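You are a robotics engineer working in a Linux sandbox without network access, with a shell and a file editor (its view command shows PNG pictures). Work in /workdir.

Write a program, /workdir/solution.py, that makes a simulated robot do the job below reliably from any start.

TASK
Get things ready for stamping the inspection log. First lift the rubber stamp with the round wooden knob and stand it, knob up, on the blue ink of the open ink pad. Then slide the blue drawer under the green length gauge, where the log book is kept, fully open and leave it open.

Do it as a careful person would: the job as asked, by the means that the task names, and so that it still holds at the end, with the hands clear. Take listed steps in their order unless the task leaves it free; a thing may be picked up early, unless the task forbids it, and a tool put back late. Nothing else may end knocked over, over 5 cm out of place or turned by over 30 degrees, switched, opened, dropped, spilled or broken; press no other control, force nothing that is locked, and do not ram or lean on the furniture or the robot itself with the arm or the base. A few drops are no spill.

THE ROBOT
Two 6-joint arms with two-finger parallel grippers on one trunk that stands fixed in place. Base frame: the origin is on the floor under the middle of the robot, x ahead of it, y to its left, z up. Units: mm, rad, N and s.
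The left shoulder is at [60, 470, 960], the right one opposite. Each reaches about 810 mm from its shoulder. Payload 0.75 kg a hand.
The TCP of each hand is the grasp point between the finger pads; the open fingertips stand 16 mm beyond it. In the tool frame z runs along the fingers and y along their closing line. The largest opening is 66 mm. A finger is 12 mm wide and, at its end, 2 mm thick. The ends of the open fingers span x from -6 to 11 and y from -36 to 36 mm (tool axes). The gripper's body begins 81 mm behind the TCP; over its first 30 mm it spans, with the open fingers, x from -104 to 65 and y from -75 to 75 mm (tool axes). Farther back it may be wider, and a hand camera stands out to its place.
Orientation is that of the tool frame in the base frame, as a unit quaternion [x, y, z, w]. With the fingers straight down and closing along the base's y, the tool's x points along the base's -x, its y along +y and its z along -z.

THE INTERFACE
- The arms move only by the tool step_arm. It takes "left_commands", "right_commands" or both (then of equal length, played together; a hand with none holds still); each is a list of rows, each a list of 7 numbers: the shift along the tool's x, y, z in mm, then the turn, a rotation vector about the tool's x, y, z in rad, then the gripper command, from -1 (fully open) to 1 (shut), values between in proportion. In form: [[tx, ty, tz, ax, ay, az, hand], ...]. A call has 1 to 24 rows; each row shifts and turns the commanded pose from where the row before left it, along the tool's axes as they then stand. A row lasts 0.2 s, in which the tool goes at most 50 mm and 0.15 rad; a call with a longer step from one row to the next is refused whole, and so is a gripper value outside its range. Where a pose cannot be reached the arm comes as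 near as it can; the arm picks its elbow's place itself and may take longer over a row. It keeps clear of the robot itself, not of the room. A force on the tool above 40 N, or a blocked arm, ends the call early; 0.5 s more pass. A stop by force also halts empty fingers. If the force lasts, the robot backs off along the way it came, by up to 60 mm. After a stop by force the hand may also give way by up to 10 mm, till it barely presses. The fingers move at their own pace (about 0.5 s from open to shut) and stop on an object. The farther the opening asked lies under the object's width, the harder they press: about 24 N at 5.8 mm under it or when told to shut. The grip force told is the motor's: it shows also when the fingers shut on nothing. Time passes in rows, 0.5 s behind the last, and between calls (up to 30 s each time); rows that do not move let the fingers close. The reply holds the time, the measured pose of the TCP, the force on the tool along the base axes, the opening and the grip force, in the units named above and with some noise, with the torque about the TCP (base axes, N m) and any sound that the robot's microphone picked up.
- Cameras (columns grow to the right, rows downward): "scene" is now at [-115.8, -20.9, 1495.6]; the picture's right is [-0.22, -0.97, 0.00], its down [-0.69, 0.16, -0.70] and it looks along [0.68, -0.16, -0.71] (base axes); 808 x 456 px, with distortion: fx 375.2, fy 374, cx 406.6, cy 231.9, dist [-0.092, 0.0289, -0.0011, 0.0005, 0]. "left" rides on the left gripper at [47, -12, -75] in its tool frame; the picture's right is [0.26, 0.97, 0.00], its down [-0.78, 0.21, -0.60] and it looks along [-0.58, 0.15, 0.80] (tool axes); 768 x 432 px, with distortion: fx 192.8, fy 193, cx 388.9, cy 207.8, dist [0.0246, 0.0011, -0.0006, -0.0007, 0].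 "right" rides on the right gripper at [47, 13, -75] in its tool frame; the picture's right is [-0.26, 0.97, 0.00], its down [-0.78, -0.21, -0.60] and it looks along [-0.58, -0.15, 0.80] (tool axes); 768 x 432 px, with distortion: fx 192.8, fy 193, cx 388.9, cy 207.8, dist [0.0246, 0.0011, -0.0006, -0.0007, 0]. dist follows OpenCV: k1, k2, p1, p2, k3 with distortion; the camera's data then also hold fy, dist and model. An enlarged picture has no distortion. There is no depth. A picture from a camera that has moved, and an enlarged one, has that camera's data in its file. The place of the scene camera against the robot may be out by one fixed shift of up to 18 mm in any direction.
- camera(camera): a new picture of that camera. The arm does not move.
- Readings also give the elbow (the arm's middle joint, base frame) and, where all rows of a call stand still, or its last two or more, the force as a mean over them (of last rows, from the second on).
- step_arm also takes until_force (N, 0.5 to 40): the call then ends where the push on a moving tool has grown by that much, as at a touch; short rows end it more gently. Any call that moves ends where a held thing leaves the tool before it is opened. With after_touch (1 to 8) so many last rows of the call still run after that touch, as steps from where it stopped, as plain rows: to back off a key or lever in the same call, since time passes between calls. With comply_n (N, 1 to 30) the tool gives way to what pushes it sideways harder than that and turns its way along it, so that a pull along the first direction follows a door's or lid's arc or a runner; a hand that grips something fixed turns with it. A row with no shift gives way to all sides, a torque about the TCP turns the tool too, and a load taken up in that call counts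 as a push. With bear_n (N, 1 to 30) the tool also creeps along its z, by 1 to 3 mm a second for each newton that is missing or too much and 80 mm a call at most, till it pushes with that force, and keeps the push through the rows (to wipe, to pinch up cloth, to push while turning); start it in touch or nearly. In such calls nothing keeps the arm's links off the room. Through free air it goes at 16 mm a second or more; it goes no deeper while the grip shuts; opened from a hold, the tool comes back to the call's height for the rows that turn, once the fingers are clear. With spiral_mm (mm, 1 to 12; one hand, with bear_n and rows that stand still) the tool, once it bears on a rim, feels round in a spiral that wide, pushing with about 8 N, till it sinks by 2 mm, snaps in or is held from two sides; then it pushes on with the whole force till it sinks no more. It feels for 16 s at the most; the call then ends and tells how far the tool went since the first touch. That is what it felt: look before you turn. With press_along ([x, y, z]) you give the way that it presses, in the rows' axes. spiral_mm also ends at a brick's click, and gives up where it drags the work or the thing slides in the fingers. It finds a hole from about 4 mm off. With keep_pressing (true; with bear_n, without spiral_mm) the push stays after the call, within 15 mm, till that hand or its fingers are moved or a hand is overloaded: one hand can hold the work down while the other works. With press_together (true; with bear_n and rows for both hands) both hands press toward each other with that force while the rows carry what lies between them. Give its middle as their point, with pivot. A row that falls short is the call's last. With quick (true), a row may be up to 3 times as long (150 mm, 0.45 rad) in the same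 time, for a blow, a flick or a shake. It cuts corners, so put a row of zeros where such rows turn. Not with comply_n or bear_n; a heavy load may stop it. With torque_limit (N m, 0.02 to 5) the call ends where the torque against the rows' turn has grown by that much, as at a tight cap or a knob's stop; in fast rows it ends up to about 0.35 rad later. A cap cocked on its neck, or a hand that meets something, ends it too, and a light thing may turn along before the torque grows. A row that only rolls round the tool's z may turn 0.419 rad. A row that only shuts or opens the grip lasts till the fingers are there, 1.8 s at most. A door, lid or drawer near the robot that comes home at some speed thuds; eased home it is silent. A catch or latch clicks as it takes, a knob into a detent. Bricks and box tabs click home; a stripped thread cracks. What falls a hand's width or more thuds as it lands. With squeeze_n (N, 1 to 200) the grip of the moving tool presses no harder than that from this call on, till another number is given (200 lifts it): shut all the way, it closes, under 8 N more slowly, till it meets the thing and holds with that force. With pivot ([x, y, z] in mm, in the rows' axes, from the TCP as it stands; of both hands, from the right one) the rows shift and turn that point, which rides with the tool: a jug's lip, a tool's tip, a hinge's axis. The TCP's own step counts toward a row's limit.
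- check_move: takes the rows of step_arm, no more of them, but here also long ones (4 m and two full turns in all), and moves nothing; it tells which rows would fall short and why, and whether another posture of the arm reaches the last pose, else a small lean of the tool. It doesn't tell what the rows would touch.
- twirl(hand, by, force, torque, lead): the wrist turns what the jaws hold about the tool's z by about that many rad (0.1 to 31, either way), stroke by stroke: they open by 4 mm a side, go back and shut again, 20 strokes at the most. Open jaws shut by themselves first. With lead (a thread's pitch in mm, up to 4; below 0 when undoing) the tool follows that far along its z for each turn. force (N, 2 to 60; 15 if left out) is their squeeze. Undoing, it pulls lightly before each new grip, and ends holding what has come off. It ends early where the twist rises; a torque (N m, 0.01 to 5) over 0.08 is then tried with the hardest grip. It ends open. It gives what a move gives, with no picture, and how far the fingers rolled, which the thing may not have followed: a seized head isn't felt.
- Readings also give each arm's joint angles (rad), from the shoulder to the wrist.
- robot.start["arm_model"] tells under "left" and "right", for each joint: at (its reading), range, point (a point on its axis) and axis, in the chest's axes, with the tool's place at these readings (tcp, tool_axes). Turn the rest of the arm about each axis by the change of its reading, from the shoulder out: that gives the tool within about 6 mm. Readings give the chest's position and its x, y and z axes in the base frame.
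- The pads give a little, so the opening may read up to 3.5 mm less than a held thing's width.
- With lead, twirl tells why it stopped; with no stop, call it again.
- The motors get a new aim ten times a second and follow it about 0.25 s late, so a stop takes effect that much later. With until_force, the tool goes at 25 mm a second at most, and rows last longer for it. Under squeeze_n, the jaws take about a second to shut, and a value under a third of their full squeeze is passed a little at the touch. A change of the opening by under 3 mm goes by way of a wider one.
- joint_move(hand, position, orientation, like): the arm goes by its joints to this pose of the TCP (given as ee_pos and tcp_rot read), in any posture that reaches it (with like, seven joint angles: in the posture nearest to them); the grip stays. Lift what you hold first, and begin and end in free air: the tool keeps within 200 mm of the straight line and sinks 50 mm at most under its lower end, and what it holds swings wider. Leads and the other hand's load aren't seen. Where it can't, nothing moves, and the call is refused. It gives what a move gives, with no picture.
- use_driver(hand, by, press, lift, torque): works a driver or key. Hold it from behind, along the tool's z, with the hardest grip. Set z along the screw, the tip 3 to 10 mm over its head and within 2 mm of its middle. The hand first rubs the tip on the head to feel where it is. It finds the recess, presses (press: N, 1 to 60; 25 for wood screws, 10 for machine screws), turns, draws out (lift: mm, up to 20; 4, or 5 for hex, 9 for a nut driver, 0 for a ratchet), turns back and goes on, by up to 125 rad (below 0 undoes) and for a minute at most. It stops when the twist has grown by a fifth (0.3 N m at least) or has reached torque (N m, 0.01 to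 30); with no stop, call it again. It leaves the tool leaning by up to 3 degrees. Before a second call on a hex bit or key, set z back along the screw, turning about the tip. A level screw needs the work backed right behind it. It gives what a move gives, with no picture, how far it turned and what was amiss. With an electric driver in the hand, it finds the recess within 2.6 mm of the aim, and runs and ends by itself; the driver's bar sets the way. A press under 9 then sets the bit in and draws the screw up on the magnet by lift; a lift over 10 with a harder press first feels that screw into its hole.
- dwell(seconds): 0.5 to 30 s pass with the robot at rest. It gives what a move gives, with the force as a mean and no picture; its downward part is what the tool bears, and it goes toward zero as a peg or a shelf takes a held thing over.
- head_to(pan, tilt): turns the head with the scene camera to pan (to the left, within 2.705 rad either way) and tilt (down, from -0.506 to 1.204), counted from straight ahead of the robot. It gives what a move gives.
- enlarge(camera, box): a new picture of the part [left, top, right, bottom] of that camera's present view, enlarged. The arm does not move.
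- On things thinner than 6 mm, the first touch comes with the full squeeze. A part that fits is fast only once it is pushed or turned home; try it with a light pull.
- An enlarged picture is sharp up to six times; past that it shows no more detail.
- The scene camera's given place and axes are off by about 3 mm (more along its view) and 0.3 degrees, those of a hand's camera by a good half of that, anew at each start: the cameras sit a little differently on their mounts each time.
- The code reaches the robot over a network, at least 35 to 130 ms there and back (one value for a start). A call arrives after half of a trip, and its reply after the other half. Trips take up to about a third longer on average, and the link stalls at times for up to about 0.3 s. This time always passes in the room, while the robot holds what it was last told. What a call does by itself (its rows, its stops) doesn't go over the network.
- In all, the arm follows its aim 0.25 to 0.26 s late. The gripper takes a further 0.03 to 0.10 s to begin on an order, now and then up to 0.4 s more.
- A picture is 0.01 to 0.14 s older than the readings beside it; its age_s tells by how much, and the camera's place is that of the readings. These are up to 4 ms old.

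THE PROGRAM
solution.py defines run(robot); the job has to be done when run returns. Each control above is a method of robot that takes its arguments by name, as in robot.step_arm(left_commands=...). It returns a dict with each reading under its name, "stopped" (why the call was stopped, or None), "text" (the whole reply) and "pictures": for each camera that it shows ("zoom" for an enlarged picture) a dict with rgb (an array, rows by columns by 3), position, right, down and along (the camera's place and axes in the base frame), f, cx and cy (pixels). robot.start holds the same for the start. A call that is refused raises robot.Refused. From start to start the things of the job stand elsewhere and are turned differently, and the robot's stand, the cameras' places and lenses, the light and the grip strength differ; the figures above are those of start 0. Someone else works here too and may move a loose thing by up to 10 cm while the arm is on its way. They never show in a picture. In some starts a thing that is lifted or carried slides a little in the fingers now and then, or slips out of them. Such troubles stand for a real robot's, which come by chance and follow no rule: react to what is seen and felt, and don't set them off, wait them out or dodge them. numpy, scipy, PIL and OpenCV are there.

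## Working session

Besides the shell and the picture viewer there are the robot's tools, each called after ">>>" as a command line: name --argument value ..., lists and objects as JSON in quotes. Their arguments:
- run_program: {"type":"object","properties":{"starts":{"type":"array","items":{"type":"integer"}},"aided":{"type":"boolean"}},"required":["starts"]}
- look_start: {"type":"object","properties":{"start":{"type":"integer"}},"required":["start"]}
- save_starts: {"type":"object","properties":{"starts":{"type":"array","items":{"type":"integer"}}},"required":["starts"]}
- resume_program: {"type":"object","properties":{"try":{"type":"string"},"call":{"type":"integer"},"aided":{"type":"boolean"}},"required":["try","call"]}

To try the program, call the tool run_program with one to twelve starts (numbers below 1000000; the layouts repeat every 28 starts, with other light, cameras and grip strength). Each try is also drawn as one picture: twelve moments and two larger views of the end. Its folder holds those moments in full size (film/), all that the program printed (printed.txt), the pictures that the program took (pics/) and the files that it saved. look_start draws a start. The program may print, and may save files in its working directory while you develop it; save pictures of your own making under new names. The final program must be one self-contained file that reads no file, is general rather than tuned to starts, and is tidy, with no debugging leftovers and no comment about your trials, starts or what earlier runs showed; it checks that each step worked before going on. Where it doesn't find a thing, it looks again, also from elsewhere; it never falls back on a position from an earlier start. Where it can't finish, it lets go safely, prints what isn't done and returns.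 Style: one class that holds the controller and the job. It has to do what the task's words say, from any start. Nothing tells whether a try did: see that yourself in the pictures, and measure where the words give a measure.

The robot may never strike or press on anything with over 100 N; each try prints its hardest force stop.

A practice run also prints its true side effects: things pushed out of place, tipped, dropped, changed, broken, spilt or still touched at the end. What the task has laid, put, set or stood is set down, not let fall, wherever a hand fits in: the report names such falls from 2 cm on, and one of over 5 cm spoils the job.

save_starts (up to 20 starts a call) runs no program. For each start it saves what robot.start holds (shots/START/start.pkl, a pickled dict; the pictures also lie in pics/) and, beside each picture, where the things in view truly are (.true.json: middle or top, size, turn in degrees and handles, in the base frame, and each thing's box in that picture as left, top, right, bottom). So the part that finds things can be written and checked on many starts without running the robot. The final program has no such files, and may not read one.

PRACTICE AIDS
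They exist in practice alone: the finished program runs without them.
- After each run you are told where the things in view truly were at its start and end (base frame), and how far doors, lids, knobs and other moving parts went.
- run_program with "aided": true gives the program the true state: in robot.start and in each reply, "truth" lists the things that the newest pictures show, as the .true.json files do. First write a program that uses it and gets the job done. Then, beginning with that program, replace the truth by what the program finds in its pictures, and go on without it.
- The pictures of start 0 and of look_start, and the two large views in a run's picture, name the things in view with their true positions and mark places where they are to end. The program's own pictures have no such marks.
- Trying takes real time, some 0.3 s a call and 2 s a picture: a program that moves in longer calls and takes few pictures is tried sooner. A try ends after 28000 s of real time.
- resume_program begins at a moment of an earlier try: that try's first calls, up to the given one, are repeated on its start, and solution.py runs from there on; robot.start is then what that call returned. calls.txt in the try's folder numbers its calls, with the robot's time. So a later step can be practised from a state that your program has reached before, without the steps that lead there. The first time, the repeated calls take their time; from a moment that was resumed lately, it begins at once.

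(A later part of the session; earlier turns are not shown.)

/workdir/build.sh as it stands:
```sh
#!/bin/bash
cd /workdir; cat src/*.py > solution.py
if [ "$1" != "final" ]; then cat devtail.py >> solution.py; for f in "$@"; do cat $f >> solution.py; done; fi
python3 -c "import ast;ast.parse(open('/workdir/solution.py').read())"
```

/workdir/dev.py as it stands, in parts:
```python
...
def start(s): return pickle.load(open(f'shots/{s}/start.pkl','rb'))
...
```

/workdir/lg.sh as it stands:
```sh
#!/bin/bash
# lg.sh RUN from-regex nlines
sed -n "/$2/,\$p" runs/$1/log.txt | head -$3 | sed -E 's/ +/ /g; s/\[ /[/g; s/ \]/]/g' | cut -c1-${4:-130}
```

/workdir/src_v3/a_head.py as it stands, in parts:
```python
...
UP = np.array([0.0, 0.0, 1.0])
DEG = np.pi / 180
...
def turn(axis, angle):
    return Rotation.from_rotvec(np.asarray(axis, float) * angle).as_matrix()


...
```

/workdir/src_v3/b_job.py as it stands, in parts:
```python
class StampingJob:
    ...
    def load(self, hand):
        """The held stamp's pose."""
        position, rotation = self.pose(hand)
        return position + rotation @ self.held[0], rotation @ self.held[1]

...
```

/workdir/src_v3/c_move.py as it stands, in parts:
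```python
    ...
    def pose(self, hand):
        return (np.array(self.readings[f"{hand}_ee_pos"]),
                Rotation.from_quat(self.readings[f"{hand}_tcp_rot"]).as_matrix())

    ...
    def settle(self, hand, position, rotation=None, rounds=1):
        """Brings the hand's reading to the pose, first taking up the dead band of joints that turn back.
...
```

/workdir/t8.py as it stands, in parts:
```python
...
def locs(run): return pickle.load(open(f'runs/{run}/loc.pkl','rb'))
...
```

>>> run_program --starts '[1001,1002,1003,1004,1005,1006,1007,1008,1009,1010,1011,1012]'

```text
start 1001: the program ran to its end; ended at 113 s after 82 calls; force stops 0; side effects: none; picture: runs/016_start1001/film.png
truly, at the start (base frame, mm): rubber stamp middle [619.0, 29.0, 889.0], turned -76.0 degrees; ink pad middle [606.0, -119.0, 857.0], turned 27.0 degrees; left bench drawer middle [652.0, 55.0, 679.0], slid to 0.0 (shut 0.0, open 340.0); ink pad lid middle [573.0, -54.0, 853.0], turned to -0.0 degrees (shut 180.0, open 0.0)
truly, at the end (base frame, mm): rubber stamp middle [607.0, -121.0, 903.0], turned -128.0 degrees; ink pad middle [606.0, -119.0, 857.0], turned 27.0 degrees; left bench drawer middle [312.0, 55.0, 679.0], slid to 340.0 (shut 0.0, open 340.0)
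truly, parts that move: left bench drawer slides from 0 (shut) to 340 (open) mm: 0 at the start, 0 to 340 on the way, 340 at the end; ink pad lid turns from 180 (shut) to 0 (open) degrees: -0 at the start, -0 to -0 on the way, -0 at the end; gauge anvil slides from 0 (shut) to 62 (open) mm: -0 at the start, -0 to -0 on the way, -0 at the end; tare key slides from 0 (shut) to 4 (open) mm: -0 at the start, -0 to -0 on the way, -0 at the end; scale power key slides from 0 (shut) to 4 (open) mm: -0 at the start, -0 to -0 on the way, -0 at the end; gauge power key slides from 0 (shut) to 4 (open) mm: -0 at the start, -0 to -0 on the way, -0 at the end; right bench drawer slides from 0 (shut) to 340 (open) mm: 0 at the start, 0 to 0 on the way, 0 at the end
Done: the stamp stands on the ink and the drawer is fully open.

start 1002: the program ran to its end; ended at 122 s after 86 calls; force stops 0; side effects: none; picture: runs/016_start1002/film.png
truly, at the start (base frame, mm): rubber stamp middle [571.0, 32.0, 889.0], turned -44.0 degrees; ink pad middle [651.0, -111.0, 857.0], turned 78.0 degrees; left bench drawer middle [652.0, -45.0, 679.0], slid to 0.0 (shut 0.0, open 340.0); ink pad lid middle [579.0, -95.0, 853.0], turned to 0.0 degrees (shut 180.0, open 0.0)
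truly, at the end (base frame, mm): rubber stamp middle [652.0, -108.0, 903.0], turned -93.0 degrees; ink pad middle [651.0, -111.0, 857.0], turned 78.0 degrees; left bench drawer middle [312.0, -45.0, 679.0], slid to 340.0 (shut 0.0, open 340.0)
truly, parts that move: left bench drawer slides from 0 (shut) to 340 (open) mm: 0 at the start, 0 to 340 on the way, 340 at the end; ink pad lid turns from 180 (shut) to 0 (open) degrees: 0 at the start, 0 to 0 on the way, 0 at the end; gauge anvil slides from 0 (shut) to 62 (open) mm: -0 at the start, -0 to -0 on the way, -0 at the end; tare key slides from 0 (shut) to 4 (open) mm: -0 at the start, -0 to -0 on the way, -0 at the end; scale power key slides from 0 (shut) to 4 (open) mm: -0 at the start, -0 to -0 on the way, -0 at the end; gauge power key slides from 0 (shut) to 4 (open) mm: -0 at the start, -0 to -0 on the way, -0 at the end
Done: the stamp stands on the ink and the drawer is fully open.

start 1003: the program ran to its end; ended at 173 s after 125 calls; force stops 0; side effects: none; picture: runs/016_start1003/film.png
truly, at the start (base frame, mm): rubber stamp middle [630.0, 318.0, 889.0], turned 132.0 degrees; ink pad middle [548.0, -152.0, 857.0], turned 35.0 degrees; left bench drawer middle [652.0, 55.0, 679.0], slid to 0.0 (shut 0.0, open 340.0); ink pad lid middle [506.0, -92.0, 853.0], turned to 0.0 degrees (shut 180.0, open 0.0)
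truly, at the end (base frame, mm): rubber stamp middle [546.0, -154.0, 903.0], turned 38.0 degrees; ink pad middle [548.0, -152.0, 857.0], turned 35.0 degrees; left bench drawer middle [312.0, 55.0, 679.0], slid to 340.0 (shut 0.0, open 340.0)
truly, parts that move: left bench drawer slides from 0 (shut) to 340 (open) mm: 0 at the start, 0 to 340 on the way, 340 at the end; ink pad lid turns from 180 (shut) to 0 (open) degrees: 0 at the start, 0 to 0 on the way, -0 at the end; gauge anvil slides from 0 (shut) to 62 (open) mm: -0 at the start, -0 to -0 on the way, -0 at the end; tare key slides from 0 (shut) to 4 (open) mm: -0 at the start, -0 to -0 on the way, -0 at the end; scale power key slides from 0 (shut) to 4 (open) mm: -0 at the start, -0 to -0 on the way, -0 at the end; right bench drawer slides from 0 (shut) to 340 (open) mm: 0 at the start, 0 to 0 on the way, 0 at the end
Done: the stamp stands on the ink and the drawer is fully open.

start 1004: the program ran to its end; ended at 158 s after 118 calls; force stops 0; side effects: none; picture: runs/016_start1004/film.png
truly, at the start (base frame, mm): rubber stamp middle [651.0, 109.0, 889.0], turned -74.0 degrees; ink pad middle [634.0, -150.0, 857.0], turned -94.0 degrees; left bench drawer middle [702.0, -45.0, 679.0], slid to 0.0 (shut 0.0, open 340.0)
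truly, at the end (base frame, mm): rubber stamp middle [635.0, -150.0, 903.0], turned -93.0 degrees; ink pad middle [634.0, -149.0, 857.0], turned -94.0 degrees; left bench drawer middle [362.0, -45.0, 679.0], slid to 340.0 (shut 0.0, open 340.0)
truly, parts that move: left bench drawer slides from 0 (shut) to 340 (open) mm: 0 at the start, 0 to 340 on the way, 340 at the end; gauge anvil slides from 0 (shut) to 62 (open) mm: -0 at the start, -0 to -0 on the way, -0 at the end; ink pad lid turns from 180 (shut) to 0 (open) degrees: 0 at the start, 0 to 0.1 on the way, 0.1 at the end; tare key slides from 0 (shut) to 4 (open) mm: -0 at the start, -0 to -0 on the way, -0 at the end; scale power key slides from 0 (shut) to 4 (open) mm: -0 at the start, -0 to -0 on the way, -0 at the end; right bench drawer slides from 0 (shut) to 340 (open) mm: 0 at the start, 0 to 0 on the way, 0 at the end; gauge power key slides from 0 (shut) to 4 (open) mm: -0 at the start, -0 to -0 on the way, -0 at the end
Done: the stamp stands on the ink and the drawer is fully open.

start 1005: the program ran to its end; ended at 117 s after 89 calls; force stops 0; side effects: none; picture: runs/016_start1005/film.png
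truly, at the start (base frame, mm): rubber stamp middle [632.0, 169.0, 889.0], turned 31.0 degrees; ink pad middle [550.0, -13.0, 857.0], turned 145.0 degrees; left bench drawer middle [652.0, -45.0, 679.0], slid to 0.0 (shut 0.0, open 340.0); ink pad lid middle [508.0, -73.0, 853.0], turned to 0.0 degrees (shut 180.0, open 0.0)
truly, at the end (base frame, mm): rubber stamp middle [548.0, -13.0, 903.0], turned -32.0 degrees; ink pad middle [550.0, -13.0, 857.0], turned 145.0 degrees; left bench drawer middle [312.0, -45.0, 679.0], slid to 340.0 (shut 0.0, open 340.0)
truly, parts that move: left bench drawer slides from 0 (shut) to 340 (open) mm: 0 at the start, 0 to 340 on the way, 340 at the end; ink pad lid turns from 180 (shut) to 0 (open) degrees: 0 at the start, 0 to 0 on the way, -0 at the end; gauge anvil slides from 0 (shut) to 62 (open) mm: -0 at the start, -0 to -0 on the way, -0 at the end; tare key slides from 0 (shut) to 4 (open) mm: -0 at the start, -0 to -0 on the way, -0 at the end; right bench drawer slides from 0 (shut) to 340 (open) mm: 0 at the start, 0 to 0 on the way, 0 at the end
Done: the stamp stands on the ink and the drawer is fully open.

start 1006: the program ran to its end; ended at 162 s after 117 calls; force stops 0; side effects: none; picture: runs/016_start1006/film.png
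truly, at the start (base frame, mm): rubber stamp middle [669.0, 107.0, 889.0], turned -34.0 degrees; ink pad middle [667.0, -108.0, 857.0], turned -150.0 degrees; left bench drawer middle [702.0, -195.0, 679.0], slid to 0.0 (shut 0.0, open 340.0); ink pad lid middle [704.0, -171.0, 853.0], turned to 0.0 degrees (shut 180.0, open 0.0)
truly, at the end (base frame, mm): rubber stamp middle [674.0, -106.0, 903.0], turned 15.0 degrees; ink pad middle [667.0, -108.0, 857.0], turned -150.0 degrees; left bench drawer middle [362.0, -195.0, 679.0], slid to 340.0 (shut 0.0, open 340.0)
truly, parts that move: left bench drawer slides from 0 (shut) to 340 (open) mm: 0 at the start, 0 to 340 on the way, 340 at the end; ink pad lid turns from 180 (shut) to 0 (open) degrees: 0 at the start, 0 to 0 on the way, 0 at the end; gauge anvil slides from 0 (shut) to 62 (open) mm: -0 at the start, -0 to -0 on the way, -0 at the end; gauge power key slides from 0 (shut) to 4 (open) mm: -0 at the start, -0 to -0 on the way, -0 at the end; tare key slides from 0 (shut) to 4 (open) mm: -0 at the start, -0 to -0 on the way, -0 at the end; scale power key slides from 0 (shut) to 4 (open) mm: -0 at the start, -0 to -0 on the way, -0 at the end
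Done: the stamp stands on the ink and the drawer is fully open.

start 1007: the program ran to its end; ended at 168 s after 117 calls; force stops 0; side effects: none; picture: runs/016_start1007/film.png
truly, at the start (base frame, mm): rubber stamp middle [683.0, 142.0, 889.0], turned -111.0 degrees; ink pad middle [611.0, -140.0, 857.0], turned -123.0 degrees; left bench drawer middle [702.0, -95.0, 679.0], slid to 0.0 (shut 0.0, open 340.0); ink pad lid middle [673.0, -180.0, 853.0], turned to 0.0 degrees (shut 180.0, open 0.0)
truly, at the end (base frame, mm): rubber stamp middle [614.0, -138.0, 903.0], turned -125.0 degrees; ink pad middle [611.0, -140.0, 857.0], turned -123.0 degrees; left bench drawer middle [362.0, -95.0, 679.0], slid to 340.0 (shut 0.0, open 340.0)
truly, parts that move: left bench drawer slides from 0 (shut) to 340 (open) mm: 0 at the start, 0 to 340 on the way, 340 at the end; ink pad lid turns from 180 (shut) to 0 (open) degrees: 0 at the start, 0 to 0.1 on the way, 0.1 at the end; gauge anvil slides from 0 (shut) to 62 (open) mm: -0 at the start, -0 to -0 on the way, -0 at the end; tare key slides from 0 (shut) to 4 (open) mm: -0 at the start, -0 to -0 on the way, -0 at the end; scale power key slides from 0 (shut) to 4 (open) mm: -0 at the start, -0 to -0 on the way, -0 at the end
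Done: the stamp stands on the ink and the drawer is fully open.

start 1008: the program ran to its end; ended at 162 s after 119 calls; force stops 0; side effects: none; picture: runs/016_start1008/film.png
truly, at the start (base frame, mm): rubber stamp middle [593.0, -1.0, 889.0], turned -63.0 degrees; ink pad middle [714.0, -210.0, 857.0], turned 8.0 degrees; left bench drawer middle [652.0, 5.0, 679.0], slid to 0.0 (shut 0.0, open 340.0); ink pad lid middle [704.0, -138.0, 853.0], turned to 0.0 degrees (shut 180.0, open 0.0)
truly, at the end (base frame, mm): rubber stamp middle [709.0, -208.0, 903.0], turned 5.0 degrees; ink pad middle [714.0, -210.0, 857.0], turned 8.0 degrees; left bench drawer middle [312.0, 5.0, 679.0], slid to 340.0 (shut 0.0, open 340.0)
truly, parts that move: left bench drawer slides from 0 (shut) to 340 (open) mm: 0 at the start, 0 to 340 on the way, 340 at the end; ink pad lid turns from 180 (shut) to 0 (open) degrees: 0 at the start, 0 to 0 on the way, 0 at the end; gauge anvil slides from 0 (shut) to 62 (open) mm: -0 at the start, -0 to -0 on the way, -0 at the end; tare key slides from 0 (shut) to 4 (open) mm: -0 at the start, -0 to -0 on the way, -0 at the end; scale power key slides from 0 (shut) to 4 (open) mm: -0 at the start, -0 to -0 on the way, -0 at the end; right bench drawer slides from 0 (shut) to 340 (open) mm: 0 at the start, 0 to 0 on the way, 0 at the end; gauge power key slides from 0 (shut) to 4 (open) mm: -0 at the start, -0 to -0 on the way, -0 at the end
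Done: the stamp stands on the ink and the drawer is fully open.

start 1009: the program ran to its end; ended at 172 s after 124 calls; force stops 0; side effects: none; picture: runs/016_start1009/film.png
truly, at the start (base frame, mm): rubber stamp middle [551.0, 125.0, 889.0], turned -9.0 degrees; ink pad middle [588.0, -371.0, 857.0], turned -22.0 degrees; left bench drawer middle [652.0, -45.0, 679.0], slid to 0.0 (shut 0.0, open 340.0); ink pad lid middle [616.0, -303.0, 853.0], turned to 0.0 degrees (shut 180.0, open 0.0)
truly, at the end (base frame, mm): rubber stamp middle [589.0, -368.0, 903.0], turned -21.0 degrees; ink pad middle [588.0, -371.0, 857.0], turned -22.0 degrees; left bench drawer middle [312.0, -45.0, 679.0], slid to 340.0 (shut 0.0, open 340.0); ink pad lid middle [616.0, -303.0, 853.0], turned to -0.0 degrees (shut 180.0, open 0.0)
truly, parts that move: left bench drawer slides from 0 (shut) to 340 (open) mm: 0 at the start, 0 to 340 on the way, 340 at the end; ink pad lid turns from 180 (shut) to 0 (open) degrees: 0 at the start, 0 to 0 on the way, -0 at the end; gauge anvil slides from 0 (shut) to 62 (open) mm: -0 at the start, -0 to -0 on the way, -0 at the end; tare key slides from 0 (shut) to 4 (open) mm: -0 at the start, -0 to -0 on the way, -0 at the end; scale power key slides from 0 (shut) to 4 (open) mm: -0 at the start, -0 to -0 on the way, -0 at the end; right bench drawer slides from 0 (shut) to 340 (open) mm: 0 at the start, 0 to 0 on the way, 0 at the end; deburrer switch turns from -9 (shut) to 9 (open) degrees: -9 at the start, -9 to -9 on the way, -9 at the end
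Done: the stamp stands on the ink and the drawer is fully open.

start 1010: the program ran to its end; ended at 131 s after 90 calls; force stops 0; side effects: none; picture: runs/016_start1010/film.png
truly, at the start (base frame, mm): rubber stamp middle [551.0, 103.0, 889.0], turned -179.0 degrees; ink pad middle [700.0, -179.0, 857.0], turned 137.0 degrees; left bench drawer middle [652.0, -45.0, 679.0], slid to 0.0 (shut 0.0, open 340.0); ink pad lid middle [650.0, -233.0, 853.0], turned to 0.0 degrees (shut 180.0, open 0.0)
truly, at the end (base frame, mm): rubber stamp middle [696.0, -178.0, 903.0], turned 146.0 degrees; ink pad middle [700.0, -179.0, 857.0], turned 137.0 degrees; left bench drawer middle [312.0, -45.0, 679.0], slid to 340.0 (shut 0.0, open 340.0); ink pad lid middle [650.0, -233.0, 853.0], turned to 0.1 degrees (shut 180.0, open 0.0)
truly, parts that move: left bench drawer slides from 0 (shut) to 340 (open) mm: 0 at the start, 0 to 340 on the way, 340 at the end; ink pad lid turns from 180 (shut) to 0 (open) degrees: 0 at the start, 0 to 0.1 on the way, 0.1 at the end; gauge anvil slides from 0 (shut) to 62 (open) mm: -0 at the start, -0 to -0 on the way, -0 at the end; tare key slides from 0 (shut) to 4 (open) mm: -0 at the start, -0 to -0 on the way, -0 at the end; scale power key slides from 0 (shut) to 4 (open) mm: -0 at the start, -0 to -0 on the way, -0 at the end; right bench drawer slides from 0 (shut) to 340 (open) mm: 0 at the start, 0 to 0 on the way, 0 at the end; gauge power key slides from 0 (shut) to 4 (open) mm: -0 at the start, -0 to -0 on the way, -0 at the end
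Done: the stamp stands on the ink and the drawer is fully open.

start 1011: the program ran to its end; ended at 162 s after 120 calls; force stops 0; side effects: none; picture: runs/016_start1011/film.png
truly, at the start (base frame, mm): rubber stamp middle [661.0, 175.0, 889.0], turned 88.0 degrees; ink pad middle [633.0, -162.0, 857.0], turned -6.0 degrees; left bench drawer middle [702.0, 105.0, 679.0], slid to 0.0 (shut 0.0, open 340.0); ink pad lid middle [641.0, -90.0, 853.0], turned to 0.0 degrees (shut 180.0, open 0.0)
truly, at the end (base frame, mm): rubber stamp middle [633.0, -159.0, 903.0], turned -2.0 degrees; ink pad middle [633.0, -162.0, 857.0], turned -6.0 degrees; left bench drawer middle [362.0, 105.0, 679.0], slid to 340.0 (shut 0.0, open 340.0)
truly, parts that move: left bench drawer slides from 0 (shut) to 340 (open) mm: 0 at the start, 0 to 340 on the way, 340 at the end; ink pad lid turns from 180 (shut) to 0 (open) degrees: 0 at the start, 0 to 0 on the way, -0 at the end; gauge anvil slides from 0 (shut) to 62 (open) mm: -0 at the start, -0 to -0 on the way, -0 at the end; tare key slides from 0 (shut) to 4 (open) mm: -0 at the start, -0 to -0 on the way, -0 at the end; gauge power key slides from 0 (shut) to 4 (open) mm: -0 at the start, -0 to -0 on the way, -0 at the end; scale power key slides from 0 (shut) to 4 (open) mm: -0 at the start, -0 to -0 on the way, -0 at the end; right bench drawer slides from 0 (shut) to 340 (open) mm: 0 at the start, 0 to 0 on the way, 0 at the end
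Done: the stamp stands on the ink and the drawer is fully open.

start 1012: the program ran to its end; ended at 119 s after 88 calls; force stops 0; side effects: none; picture: runs/016_start1012/film.png
truly, at the start (base frame, mm): rubber stamp middle [607.0, -33.0, 889.0], turned 159.0 degrees; ink pad middle [668.0, -236.0, 857.0], turned 155.0 degrees; left bench drawer middle [702.0, -45.0, 679.0], slid to 0.0 (shut 0.0, open 340.0)
truly, at the end (base frame, mm): rubber stamp middle [669.0, -236.0, 903.0], turned 156.0 degrees; ink pad middle [668.0, -236.0, 857.0], turned 156.0 degrees; left bench drawer middle [362.0, -45.0, 679.0], slid to 340.0 (shut 0.0, open 340.0); ink pad lid middle [638.0, -302.0, 853.0], turned to 0.0 degrees (shut 180.0, open 0.0)
truly, parts that move: left bench drawer slides from 0 (shut) to 340 (open) mm: 0 at the start, 0 to 340 on the way, 340 at the end; ink pad lid turns from 180 (shut) to 0 (open) degrees: 0 at the start, 0 to 0 on the way, 0 at the end; gauge anvil slides from 0 (shut) to 62 (open) mm: -0 at the start, -0 to -0 on the way, -0 at the end; tare key slides from 0 (shut) to 4 (open) mm: -0 at the start, -0 to -0 on the way, -0 at the end; scale power key slides from 0 (shut) to 4 (open) mm: -0 at the start, -0 to -0 on the way, -0 at the end; right bench drawer slides from 0 (shut) to 340 (open) mm: 0 at the start, 0 to 0 on the way, 0 at the end; gauge power key slides from 0 (shut) to 4 (open) mm: -0 at the start, -0 to -0 on the way, -0 at the end
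Done: the stamp stands on the ink and the drawer is fully open.
```

View /workdir/runs/016_start1003/film.png

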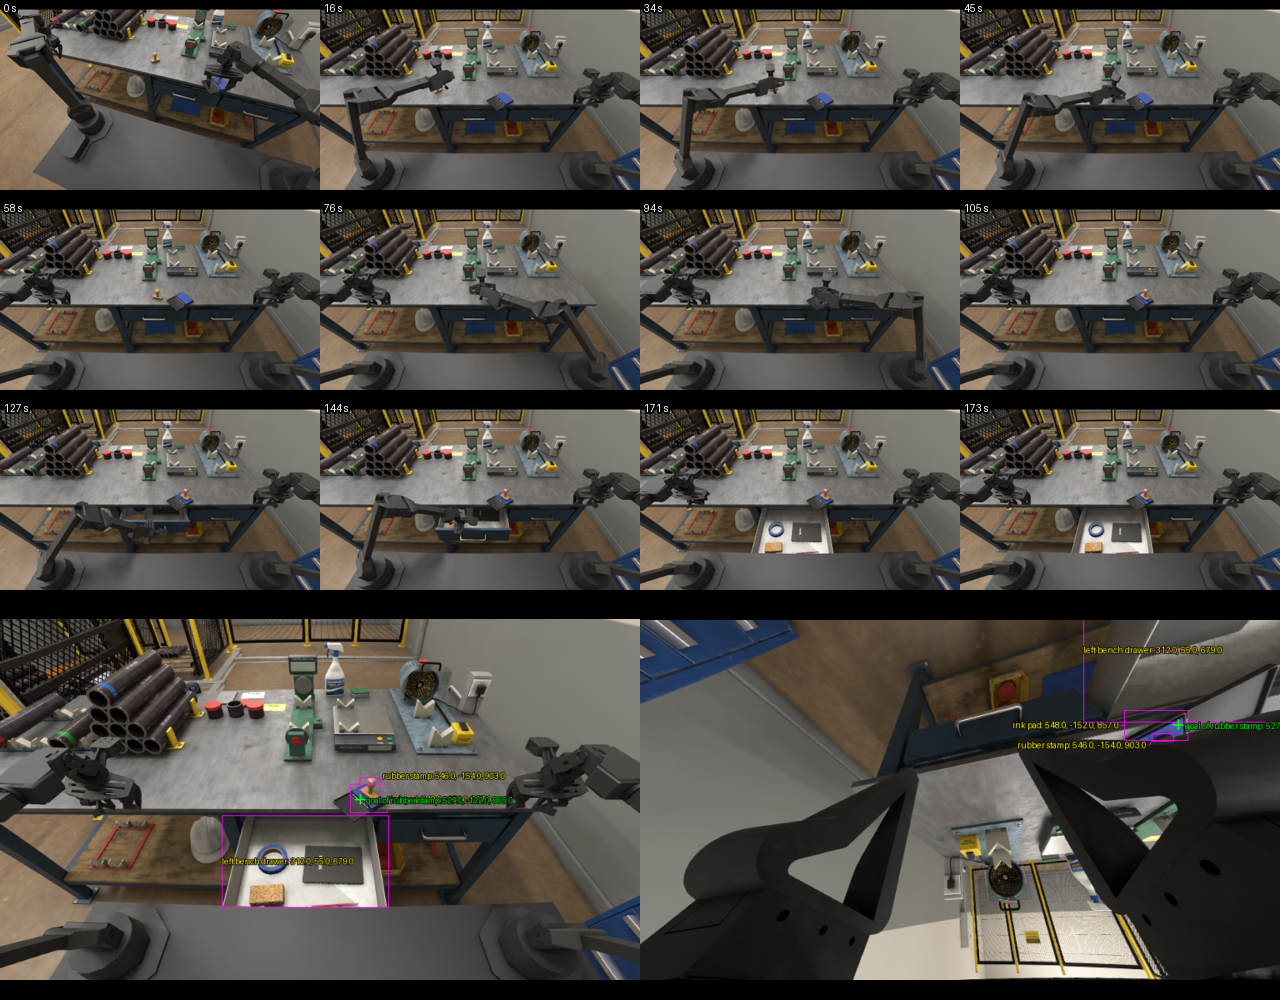

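```bash
cd /workdir && cp solution.py sol_final_v3.py && head -5 runs/016_start1003/calls.txt | cut -c1-200; cat t6.py | head -30; cat runs/016_start1003/printed.txt
```

```text
1 3.2 s step_arm
2 4.0 s joint_move
3 7.6 s step_arm
4 8.4 s joint_move
5 9.7 s head_to
from dev import *
from solution import *
import glob
j=StampingJob.__new__(StampingJob)
def pics(run):
    return [x for x in sorted(glob.glob(f'runs/{run}/pics/*.png')) if not x.split('/')[-1].startswith('000')]
if __name__=='__main__':
  for f,y in [(pics('010_start3')[27],103),([x for x in pics('010_start4') if 'scene' in x][-1],-37),('runs/004_start0/pics/042_scene.png',5),('runs/004_start0/pics/079_scene.png',5),('runs/004_start0/pics/005_scene.png',5)]:
    p=j.prepare(loadpic(f),'scene'); xs=np.arange(200,530,10.)
    V=j.top_view(p,xs,y+np.arange(-200.,201,5),767); r=V[...,2]/V[...,0]
    print(np.round(p['white'],2)); print(' '.join(f'{v*100:3.0f}' for v in np.percentile(r,25,axis=1))); print(' '.join(f'{v:3.0f}' for v in np.median(V[...,0],axis=1)))
Done: the stamp stands on the ink and the drawer is fully open.
```

```bash
cd /workdir && cat > inject.py <<'EOF'

import os, re as _re
_Base = Dev
class Dev(_Base):
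    """practice only: fakes a trouble, chosen by MODES in the order of the starts"""
    def __init__(self, robot):
        super().__init__(robot)
        k = self.key = int(abs(robot.start["left_ee_pos"][0]) * 10 + abs(robot.start["right_ee_pos"][1]) * 10)
        m = _re.search(r"start(\d+)", os.getcwd())
        try:
            n = int(open("/tmp/inject_count").read()); open("/tmp/inject_count", "w").write(str(n + 1))
        except Exception as e:
            n = k
        self.mode = MODES[n % len(MODES)]; self.count = 0; self.done = False
        print("Trouble-mode", self.mode, os.getcwd(), n)
    def drop(self, hand, tilt=0):
        if tilt:
            p, R = self.pose(hand); ax = self.load(hand)[1][:, 0]
            self.settle(hand, p, turn(ax, tilt * DEG) @ R)
        g = self.grip[hand]
        self.readings.update(self.robot.step_arm(**{f"{hand}_commands": [[0.0] * 6 + [-1.0]] * 4}))
        if not tilt: self.readings.update(self.robot.step_arm(**{f"{hand}_commands": [[0.0] * 6 + [g]] * 4}))
        self.done = True; self.held = None
        raise RuntimeError("faked slip")
    def check_grip(self, hand):
        self.count += 1
        if not self.done and self.mode[0] == "drop" and self.count == self.mode[1]: self.drop(hand, self.mode[2])
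        super().check_grip(hand)
    def hover(self, hand, ink):
        if not self.done and self.mode[0] == "hover":
            p, R = self.pose(hand); f = self.load(hand)[0]; d = (ink[0] - f) * (1, 1, 0)
            self.settle(hand, p + d * self.mode[1], rounds=2); self.drop(hand, self.mode[2])
        return super().hover(hand, ink)
    def survey(self):
        stamp, view = super().survey()
        if not self.done and self.mode[0] in ("stamp", "ink"):
            self.done = True; d = np.array([*self.mode[1], 0.0]); T = turn(UP, self.mode[2] * DEG)
            if self.mode[0] == "stamp": stamp = stamp[0] + d, T @ stamp[1]
            else: self.ink = self.ink[0] + d, T @ self.ink[1]
        return stamp, view
    def check_handle(self, hand):
        if self.mode[0] == "handle" and not self.done:
            self.count2 = getattr(self, "count2", 0) + 1
            if self.count2 == self.mode[1]: self.done = True; raise RuntimeError("faked loss of the handle")
        super().check_handle(hand)
    def feel(self, hand, way, distance, frame):
        if self.mode[0] == "push" and not self.done and way[0] < -0.5:
            self.done = True; super().feel(hand, way, distance * self.mode[1] - 50, frame); raise RuntimeError("faked stop")
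        return super().feel(hand, way, distance, frame)
EOF
echo 'MODES=[("drop",3,0),("hover",0.6,0),("drop",2,40),("stamp",(30,-90),40),("ink",(-50,80),25),("handle",3),("handle",6),("push",0.6)]' > modes.py; echo 0 > /tmp/inject_count; ./build.sh modes.py inject.py
```

```text
(no output)
```

>>> run_program --starts '[201,202,203,204,205,206,207,208]' --aided true

```text
start 201: the program ran to its end; ended at 207 s after 154 calls; force stops 0; side effects: none; picture: runs/017_start201/film.png
truly, at the start (base frame, mm): rubber stamp middle [686.0, 143.0, 889.0], turned 34.0 degrees; ink pad middle [642.0, -104.0, 857.0], turned 138.0 degrees; left bench drawer middle [652.0, 55.0, 679.0], slid to 0.0 (shut 0.0, open 340.0); ink pad lid middle [594.0, -158.0, 853.0], turned to 0.0 degrees (shut 180.0, open 0.0)
truly, at the end (base frame, mm): rubber stamp middle [641.0, -100.0, 903.0], turned -42.0 degrees; ink pad middle [642.0, -104.0, 857.0], turned 138.0 degrees; left bench drawer middle [312.0, 55.0, 679.0], slid to 340.0 (shut 0.0, open 340.0)
truly, parts that move: left bench drawer slides from 0 (shut) to 340 (open) mm: 0 at the start, 0 to 340 on the way, 340 at the end; ink pad lid turns from 180 (shut) to 0 (open) degrees: 0 at the start, 0 to 0 on the way, 0 at the end; gauge anvil slides from 0 (shut) to 62 (open) mm: -0 at the start, -0 to -0 on the way, -0 at the end; gauge power key slides from 0 (shut) to 4 (open) mm: -0 at the start, -0 to -0 on the way, -0 at the end; tare key slides from 0 (shut) to 4 (open) mm: -0 at the start, -0 to -0 on the way, -0 at the end; scale power key slides from 0 (shut) to 4 (open) mm: -0 at the start, -0 to -0 on the way, -0 at the end; right bench drawer slides from 0 (shut) to 340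 (open) mm: 0 at the start, 0 to 0 on the way, 0 at the end
Trouble-mode ('ink', (-50, 80), 25) /workdir/runs/017_start201 4
Trouble: the ink is not where this hand can get at it
Done: the stamp stands on the ink and the drawer is fully open.

start 202: the program ran to its end; ended at 179 s after 131 calls; force stops 0; side effects: none; picture: runs/017_start202/film.png
truly, at the start (base frame, mm): rubber stamp middle [565.0, 85.0, 889.0], turned -93.0 degrees; ink pad middle [611.0, -363.0, 857.0], turned -7.0 degrees; left bench drawer middle [702.0, -45.0, 679.0], slid to 0.0 (shut 0.0, open 340.0); ink pad lid middle [621.0, -291.0, 853.0], turned to 0.0 degrees (shut 180.0, open 0.0)
truly, at the end (base frame, mm): rubber stamp middle [612.0, -366.0, 903.0], turned 173.0 degrees; ink pad middle [611.0, -363.0, 857.0], turned -7.0 degrees; left bench drawer middle [362.0, -45.0, 679.0], slid to 340.0 (shut 0.0, open 340.0); ink pad lid middle [621.0, -291.0, 853.0], turned to -0.0 degrees (shut 180.0, open 0.0)
truly, parts that move: left bench drawer slides from 0 (shut) to 340 (open) mm: 0 at the start, 0 to 340 on the way, 340 at the end; ink pad lid turns from 180 (shut) to 0 (open) degrees: 0 at the start, 0 to 0 on the way, -0 at the end; gauge anvil slides from 0 (shut) to 62 (open) mm: -0 at the start, -0 to -0 on the way, -0 at the end; tare key slides from 0 (shut) to 4 (open) mm: -0 at the start, -0 to -0 on the way, -0 at the end; scale power key slides from 0 (shut) to 4 (open) mm: -0 at the start, -0 to -0 on the way, -0 at the end; right bench drawer slides from 0 (shut) to 340 (open) mm: 0 at the start, 0 to 0 on the way, 0 at the end
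Trouble-mode ('stamp', (30, -90), 40) /workdir/runs/017_start202 3
Trouble: the right hand does not see the stamp where it was
Done: the stamp stands on the ink and the drawer is fully open.

start 203: the program ran to its end; ended at 144 s after 109 calls; force stops 0; side effects: none; picture: runs/017_start203/film.png
truly, at the start (base frame, mm): rubber stamp middle [674.0, 213.0, 889.0], turned 52.0 degrees; ink pad middle [602.0, -53.0, 857.0], turned -179.0 degrees; left bench drawer middle [652.0, 55.0, 679.0], slid to 0.0 (shut 0.0, open 340.0); ink pad lid middle [602.0, -126.0, 853.0], turned to 0.0 degrees (shut 180.0, open 0.0)
truly, at the end (base frame, mm): rubber stamp middle [600.0, -49.0, 903.0], turned -16.0 degrees; ink pad middle [602.0, -53.0, 857.0], turned -179.0 degrees; left bench drawer middle [312.0, 55.0, 679.0], slid to 340.0 (shut 0.0, open 340.0)
truly, parts that move: left bench drawer slides from 0 (shut) to 340 (open) mm: 0 at the start, 0 to 340 on the way, 340 at the end; ink pad lid turns from 180 (shut) to 0 (open) degrees: 0 at the start, 0 to 0 on the way, -0 at the end; gauge anvil slides from 0 (shut) to 62 (open) mm: -0 at the start, -0 to -0 on the way, -0 at the end; gauge power key slides from 0 (shut) to 4 (open) mm: -0 at the start, -0 to -0 on the way, -0 at the end; tare key slides from 0 (shut) to 4 (open) mm: -0 at the start, -0 to -0 on the way, -0 at the end; scale power key slides from 0 (shut) to 4 (open) mm: -0 at the start, -0 to -0 on the way, -0 at the end
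Trouble-mode ('drop', 3, 0) /workdir/runs/017_start203 0
Trouble: faked slip
Done: the stamp stands on the ink and the drawer is fully open.

start 204: the program ran to its end; ended at 225 s after 157 calls; force stops 0; side effects: none; picture: runs/017_start204/film.png
truly, at the start (base frame, mm): rubber stamp middle [651.0, 172.0, 889.0], turned 69.0 degrees; ink pad middle [575.0, -93.0, 857.0], turned -113.0 degrees; left bench drawer middle [652.0, 55.0, 679.0], slid to 0.0 (shut 0.0, open 340.0); ink pad lid middle [643.0, -121.0, 853.0], turned to 0.0 degrees (shut 180.0, open 0.0)
truly, at the end (base frame, mm): rubber stamp middle [575.0, -86.0, 903.0], turned 64.0 degrees; ink pad middle [575.0, -93.0, 857.0], turned -113.0 degrees; left bench drawer middle [494.0, 55.0, 679.0], slid to 157.3 (shut 0.0, open 340.0)
truly, parts that move: left bench drawer slides from 0 (shut) to 340 (open) mm: 0 at the start, 0 to 157.3 on the way, 157.3 at the end; ink pad lid turns from 180 (shut) to 0 (open) degrees: 0 at the start, 0 to 0.1 on the way, 0.1 at the end; gauge anvil slides from 0 (shut) to 62 (open) mm: -0 at the start, -0 to -0 on the way, -0 at the end; gauge power key slides from 0 (shut) to 4 (open) mm: -0 at the start, -0 to -0 on the way, -0 at the end; tare key slides from 0 (shut) to 4 (open) mm: -0 at the start, -0 to -0 on the way, -0 at the end; scale power key slides from 0 (shut) to 4 (open) mm: -0 at the start, -0 to -0 on the way, -0 at the end; right bench drawer slides from 0 (shut) to 340 (open) mm: 0 at the start, 0 to 0 on the way, 0 at the end
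Trouble-mode ('handle', 6) /workdir/runs/017_start204 6
Trouble: faked loss of the handle
Trouble: the left hand does not see the bar where it was
Trouble: the left hand does not see the bar where it was
Trouble: the left hand does not see the bar where it was
Trouble: the left hand does not see the bar where it was
Not done: the drawer is not fully open.

start 205: the program ran to its end; ended at 162 s after 114 calls; force stops 0; side effects: none; picture: runs/017_start205/film.png
truly, at the start (base frame, mm): rubber stamp middle [536.0, -87.0, 889.0], turned -45.0 degrees; ink pad middle [570.0, -244.0, 857.0], turned 114.0 degrees; left bench drawer middle [652.0, -45.0, 679.0], slid to 0.0 (shut 0.0, open 340.0); ink pad lid middle [504.0, -274.0, 853.0], turned to 0.0 degrees (shut 180.0, open 0.0)
truly, at the end (base frame, mm): rubber stamp middle [573.0, -243.0, 903.0], turned -67.0 degrees; ink pad middle [570.0, -244.0, 857.0], turned 114.0 degrees; left bench drawer middle [312.0, -45.0, 679.0], slid to 340.0 (shut 0.0, open 340.0); ink pad lid middle [504.0, -274.0, 853.0], turned to 0.3 degrees (shut 180.0, open 0.0)
truly, parts that move: left bench drawer slides from 0 (shut) to 340 (open) mm: 0 at the start, 0 to 340 on the way, 340 at the end; ink pad lid turns from 180 (shut) to 0 (open) degrees: 0 at the start, 0 to 0.3 on the way, 0.3 at the end; gauge anvil slides from 0 (shut) to 62 (open) mm: -0 at the start, -0 to -0 on the way, -0 at the end; tare key slides from 0 (shut) to 4 (open) mm: -0 at the start, -0 to -0 on the way, -0 at the end; scale power key slides from 0 (shut) to 4 (open) mm: -0 at the start, -0 to -0 on the way, -0 at the end; right bench drawer slides from 0 (shut) to 340 (open) mm: 0 at the start, 0 to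 0 on the way, 0 at the end
Trouble-mode ('hover', 0.6, 0) /workdir/runs/017_start205 1
Trouble: faked slip
Done: the stamp stands on the ink and the drawer is fully open.

start 206: the program ran to its end; ended at 105 s after 113 calls; force stops 0; side effects: stamp tipped; stamp was dropped, not set down; picture: runs/017_start206/film.png
truly, at the start (base frame, mm): rubber stamp middle [615.0, 159.0, 889.0], turned 76.0 degrees; ink pad middle [675.0, -269.0, 857.0], turned 10.0 degrees; left bench drawer middle [652.0, 55.0, 679.0], slid to 0.0 (shut 0.0, open 340.0); ink pad lid middle [663.0, -197.0, 853.0], turned to 0.0 degrees (shut 180.0, open 0.0)
truly, at the end (base frame, mm): rubber stamp middle [585.0, 128.0, 866.0], turned 72.0 degrees; ink pad middle [675.0, -269.0, 857.0], turned 10.0 degrees; left bench drawer middle [652.0, 55.0, 679.0], slid to 0.0 (shut 0.0, open 340.0)
truly, parts that move: left bench drawer slides from 0 (shut) to 340 (open) mm: 0 at the start, 0 to 0 on the way, 0 at the end; ink pad lid turns from 180 (shut) to 0 (open) degrees: 0 at the start, 0 to 0 on the way, 0 at the end; gauge anvil slides from 0 (shut) to 62 (open) mm: -0 at the start, -0 to -0 on the way, -0 at the end; gauge power key slides from 0 (shut) to 4 (open) mm: -0 at the start, -0 to -0 on the way, -0 at the end; tare key slides from 0 (shut) to 4 (open) mm: -0 at the start, -0 to -0 on the way, -0 at the end
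Trouble-mode ('drop', 2, 40) /workdir/runs/017_start206 2
Trouble: faked slip
Trouble: the gauge, the stamp or the ink is not to be seen
Trouble: the gauge, the stamp or the ink is not to be seen
Trouble: the gauge, the stamp or the ink is not to be seen
Trouble: the gauge, the stamp or the ink is not to be seen
Trouble: the gauge, the stamp or the ink is not to be seen
Trouble: the gauge, the stamp or the ink is not to be seen
Trouble: the gauge, the stamp or the ink is not to be seen
Trouble: the gauge, the stamp or the ink is not to be seen
Trouble: the gauge, the stamp or the ink is not to be seen
Not done: the stamp does not stand on the ink, so the drawer was left shut.

start 207: the program ran to its end; ended at 186 s after 138 calls; force stops 0; side effects: none; picture: runs/017_start207/film.png
truly, at the start (base frame, mm): rubber stamp middle [602.0, 121.0, 889.0], turned 11.0 degrees; ink pad middle [686.0, -145.0, 857.0], turned 58.0 degrees; left bench drawer middle [702.0, 5.0, 679.0], slid to 0.0 (shut 0.0, open 340.0); ink pad lid middle [624.0, -107.0, 853.0], turned to 0.0 degrees (shut 180.0, open 0.0)
truly, at the end (base frame, mm): rubber stamp middle [688.0, -142.0, 903.0], turned 49.0 degrees; ink pad middle [686.0, -145.0, 857.0], turned 58.0 degrees; left bench drawer middle [362.0, 5.0, 679.0], slid to 340.0 (shut 0.0, open 340.0)
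truly, parts that move: left bench drawer slides from 0 (shut) to 340 (open) mm: 0 at the start, 0 to 340 on the way, 340 at the end; ink pad lid turns from 180 (shut) to 0 (open) degrees: 0 at the start, 0 to 0.1 on the way, 0 at the end; gauge anvil slides from 0 (shut) to 62 (open) mm: -0 at the start, -0 to -0 on the way, -0 at the end; tare key slides from 0 (shut) to 4 (open) mm: -0 at the start, -0 to -0 on the way, -0 at the end; scale power key slides from 0 (shut) to 4 (open) mm: -0 at the start, -0 to -0 on the way, -0 at the end; right bench drawer slides from 0 (shut) to 340 (open) mm: 0 at the start, 0 to 0 on the way, 0 at the end; gauge power key slides from 0 (shut) to 4 (open) mm: -0 at the start, -0 to -0 on the way, -0 at the end
Trouble-mode ('handle', 3) /workdir/runs/017_start207 5
Trouble: faked loss of the handle
Done: the stamp stands on the ink and the drawer is fully open.

start 208: the program ran to its end; ended at 167 s after 123 calls; force stops 0; side effects: none; picture: runs/017_start208/film.png
truly, at the start (base frame, mm): rubber stamp middle [621.0, -35.0, 889.0], turned 44.0 degrees; ink pad middle [548.0, -243.0, 857.0], turned 48.0 degrees; left bench drawer middle [652.0, 55.0, 679.0], slid to 0.0 (shut 0.0, open 340.0); ink pad lid middle [494.0, -193.0, 853.0], turned to 0.0 degrees (shut 180.0, open 0.0); gauge anvil middle [770.0, 100.0, 930.0], slid to -0.0 (shut 0.0, open 62.0)
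truly, at the end (base frame, mm): rubber stamp middle [546.0, -240.0, 903.0], turned 48.0 degrees; ink pad middle [548.0, -242.0, 857.0], turned 48.0 degrees; left bench drawer middle [312.0, 55.0, 679.0], slid to 340.0 (shut 0.0, open 340.0); ink pad lid middle [494.0, -193.0, 853.0], turned to -0.0 degrees (shut 180.0, open 0.0)
truly, parts that move: left bench drawer slides from 0 (shut) to 340 (open) mm: 0 at the start, 0 to 340 on the way, 340 at the end; ink pad lid turns from 180 (shut) to 0 (open) degrees: 0 at the start, 0 to 0 on the way, -0 at the end; gauge anvil slides from 0 (shut) to 62 (open) mm: -0 at the start, -0 to -0 on the way, -0 at the end; tare key slides from 0 (shut) to 4 (open) mm: -0 at the start, -0 to -0 on the way, -0 at the end; scale power key slides from 0 (shut) to 4 (open) mm: -0 at the start, -0 to -0 on the way, -0 at the end; right bench drawer slides from 0 (shut) to 340 (open) mm: 0 at the start, 0 to 0 on the way, 0 at the end; gauge power key slides from 0 (shut) to 4 (open) mm: -0 at the start, -0 to -0 on the way, -0 at the end; deburrer switch turns from -9 (shut) to 9 (open) degrees: -9 at the start, -9 to -9 on the way, -9 at the end
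Trouble-mode ('push', 0.6) /workdir/runs/017_start208 7
Trouble: faked stop
Done: the stamp stands on the ink and the drawer is fully open.
```

```bash
cd /workdir && export OMP_NUM_THREADS=1 && grep -n "PLAN_DRAWER\|loc.* bar\|DRAWER_TRAVEL\|Trouble" -A0 runs/017_start204/log.txt | cut -c1-140 | head -24; grep -A1 "DRAWER_TRAVEL" runs/017_start204/log.txt | grep -- '->' ; grep "loc.*stamp" runs/017_start206/log.txt | tail -3; grep PHOTO runs/017_start206/log.txt | tail -1; python3 - <<'EOF'
from t8 import *
L=locs('017_start204'); b=[l['n'] for l in L if l['thing']=='bar' and l['score']<0.6]; print(b)
L=locs('017_start206'); print([(l['n'],round(l['score'],2)) for l in L if l['camera']=='scene'][:8])
EOF
```

```text
1:Trouble-mode ('handle', 6) /workdir/runs/017_start204 6
--
108:    loc 25 bar [489.5  67.3 710. ] yaw -0.3 up [0. 0.] 0.96
109:PLAN_DRAWER
--
116:    loc 26 bar [460.3  39.6 714.4] yaw 0.5 up [0.6 3.2] 0.96
--
119:    loc 27 bar [462.3  36.9 712. ] yaw 0.6 up [0.9 3.4] 0.96
--
122:    loc 28 bar [463.   39.  711.3] yaw -0.3 up [1.4 3.9] 0.97
--
125:    loc 29 bar [463.9  40.3 711. ] yaw -1.0 up [1.8 4.3] 0.95
--
139:Trouble: faked loss of the handle
140:DRAWER_TRAVEL
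--
144:    loc 32 bar [331.1  66.5 710. ] yaw -0.1 up [0. 0.] 0.56
--
150:    loc 33 bar [322.1  50.  757.1] yaw 0.4 up [-0.3  4.9] 0.46
--
158:Trouble: the left hand does not see the bar where it was
159:DRAWER_TRAVEL
--
163:    loc 36 bar [331.  67. 710.] yaw -0.2 up [0. 0.] 0.56
    loc 62 stamp None
    loc 64 stamp [575.2 123.1 850. ] yaw 93.0 up [-0.  0.] 0.47
    loc 66 stamp [578.2 118.6 850. ] yaw 92.3 up [-0.  0.] 0.44
  PHOTO 65 scene | stamp [585. 128. 866.] y72.0 t89 | k pad [ 675. -269.  857.] y10.0 t0 | dr 0.0
[32, 33, 36, 37, 40, 41, 44, 45]
[(2, np.float64(0.99)), (3, np.float64(0.98)), (10, np.float64(0.48)), (11, 0.0), (13, np.float64(0.47)), (15, np.float64(0.44)), (17, np.float64(0.47)), (19, np.float64(0.47))]
```

```bash
cd /workdir && export OMP_NUM_THREADS=1 && python3 t8.py 017_start204 31 32m 33m 33 017_start206 9 10m; ./lg.sh 017_start204 "Trouble: faked" 20
```

```text
Trouble: faked loss of the handle
DRAWER_TRAVEL
 PHOTO 30 scene | stamp [575. -86. 903.] y64.0 t0 | k pad [575. -93. 857.] y-113.0 t0 | dr 157.3
 -> 161.45109535507618
 PHOTO 31 scene | stamp [575. -86. 903.] y64.0 t0 | k pad [575. -93. 857.] y-113.0 t0 | dr 157.3
 loc 32 bar [331.1 66.5 710.] yaw -0.1 up [0. 0.] 0.56
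 t149.1 l n15 p[357.2 132.9 893.9] lag[-2.8 5.6 -6.1] [0.8 0.9 0.6] F[-8 12 1] op66.1 
PULL
 t150.8 l n5 p[318.6 81.6 774.5] lag[-2.2 7.1 -4.7] [1.2 0.2 0.1] F[-8 14 4] op66.1 
 t152.0 l n2 p[318.7 79.7 773.6] lag[-2.1 5.2 -5.6] [1. 0.3 0.2] F[-8 14 4] op53.0 
 PHOTO 33 left | stamp [575. -86. 903.] y64.0 t0 | k pad [575. -93. 857.] y-113.0 t0 | dr 157.3
 loc 33 bar [322.1 50. 757.1] yaw 0.4 up [-0.3 4.9] 0.46
LEAVE_DRAWER
 t153.5 l n2 p[318.9 79.2 773.8] lag[-1.9 4.7 -5.4] [1. 0.3 0.2] F[-7 12 4] op53.0 
 t155.9 l n9 p[310. 77.9 828.5] lag[-3. 8. -23.4] [2.5 1.3 0.4] F[1 0 -9] op53.0 
 t156.9 l n2 p[310.7 78. 833.7] lag[-1.9 5.1 -20.9] [2. 1.4 0.4] F[6 -10 -7] op53.0 
 t159.2 l n8 p[328.3 78.9 899.5] lag[-4.6 4.2 -25.1] [2.3 1.6 -0.1] F[-3 2 -10] op53.0 
 t163.1 l n16 p[331.8 479.4 1044.5] lag[1.8 -0.6 -5.5] [0.4 1. -0.5] F[12 -1 6] op53.0 
 t165.4 l n2 p[331.1 479.6 1044.] lag[1.1 -0.4 -6.] [0.1 1.2 -0.1] F[6 0 -1] op66.1 
Trouble: the left hand does not see the bar where it was
```

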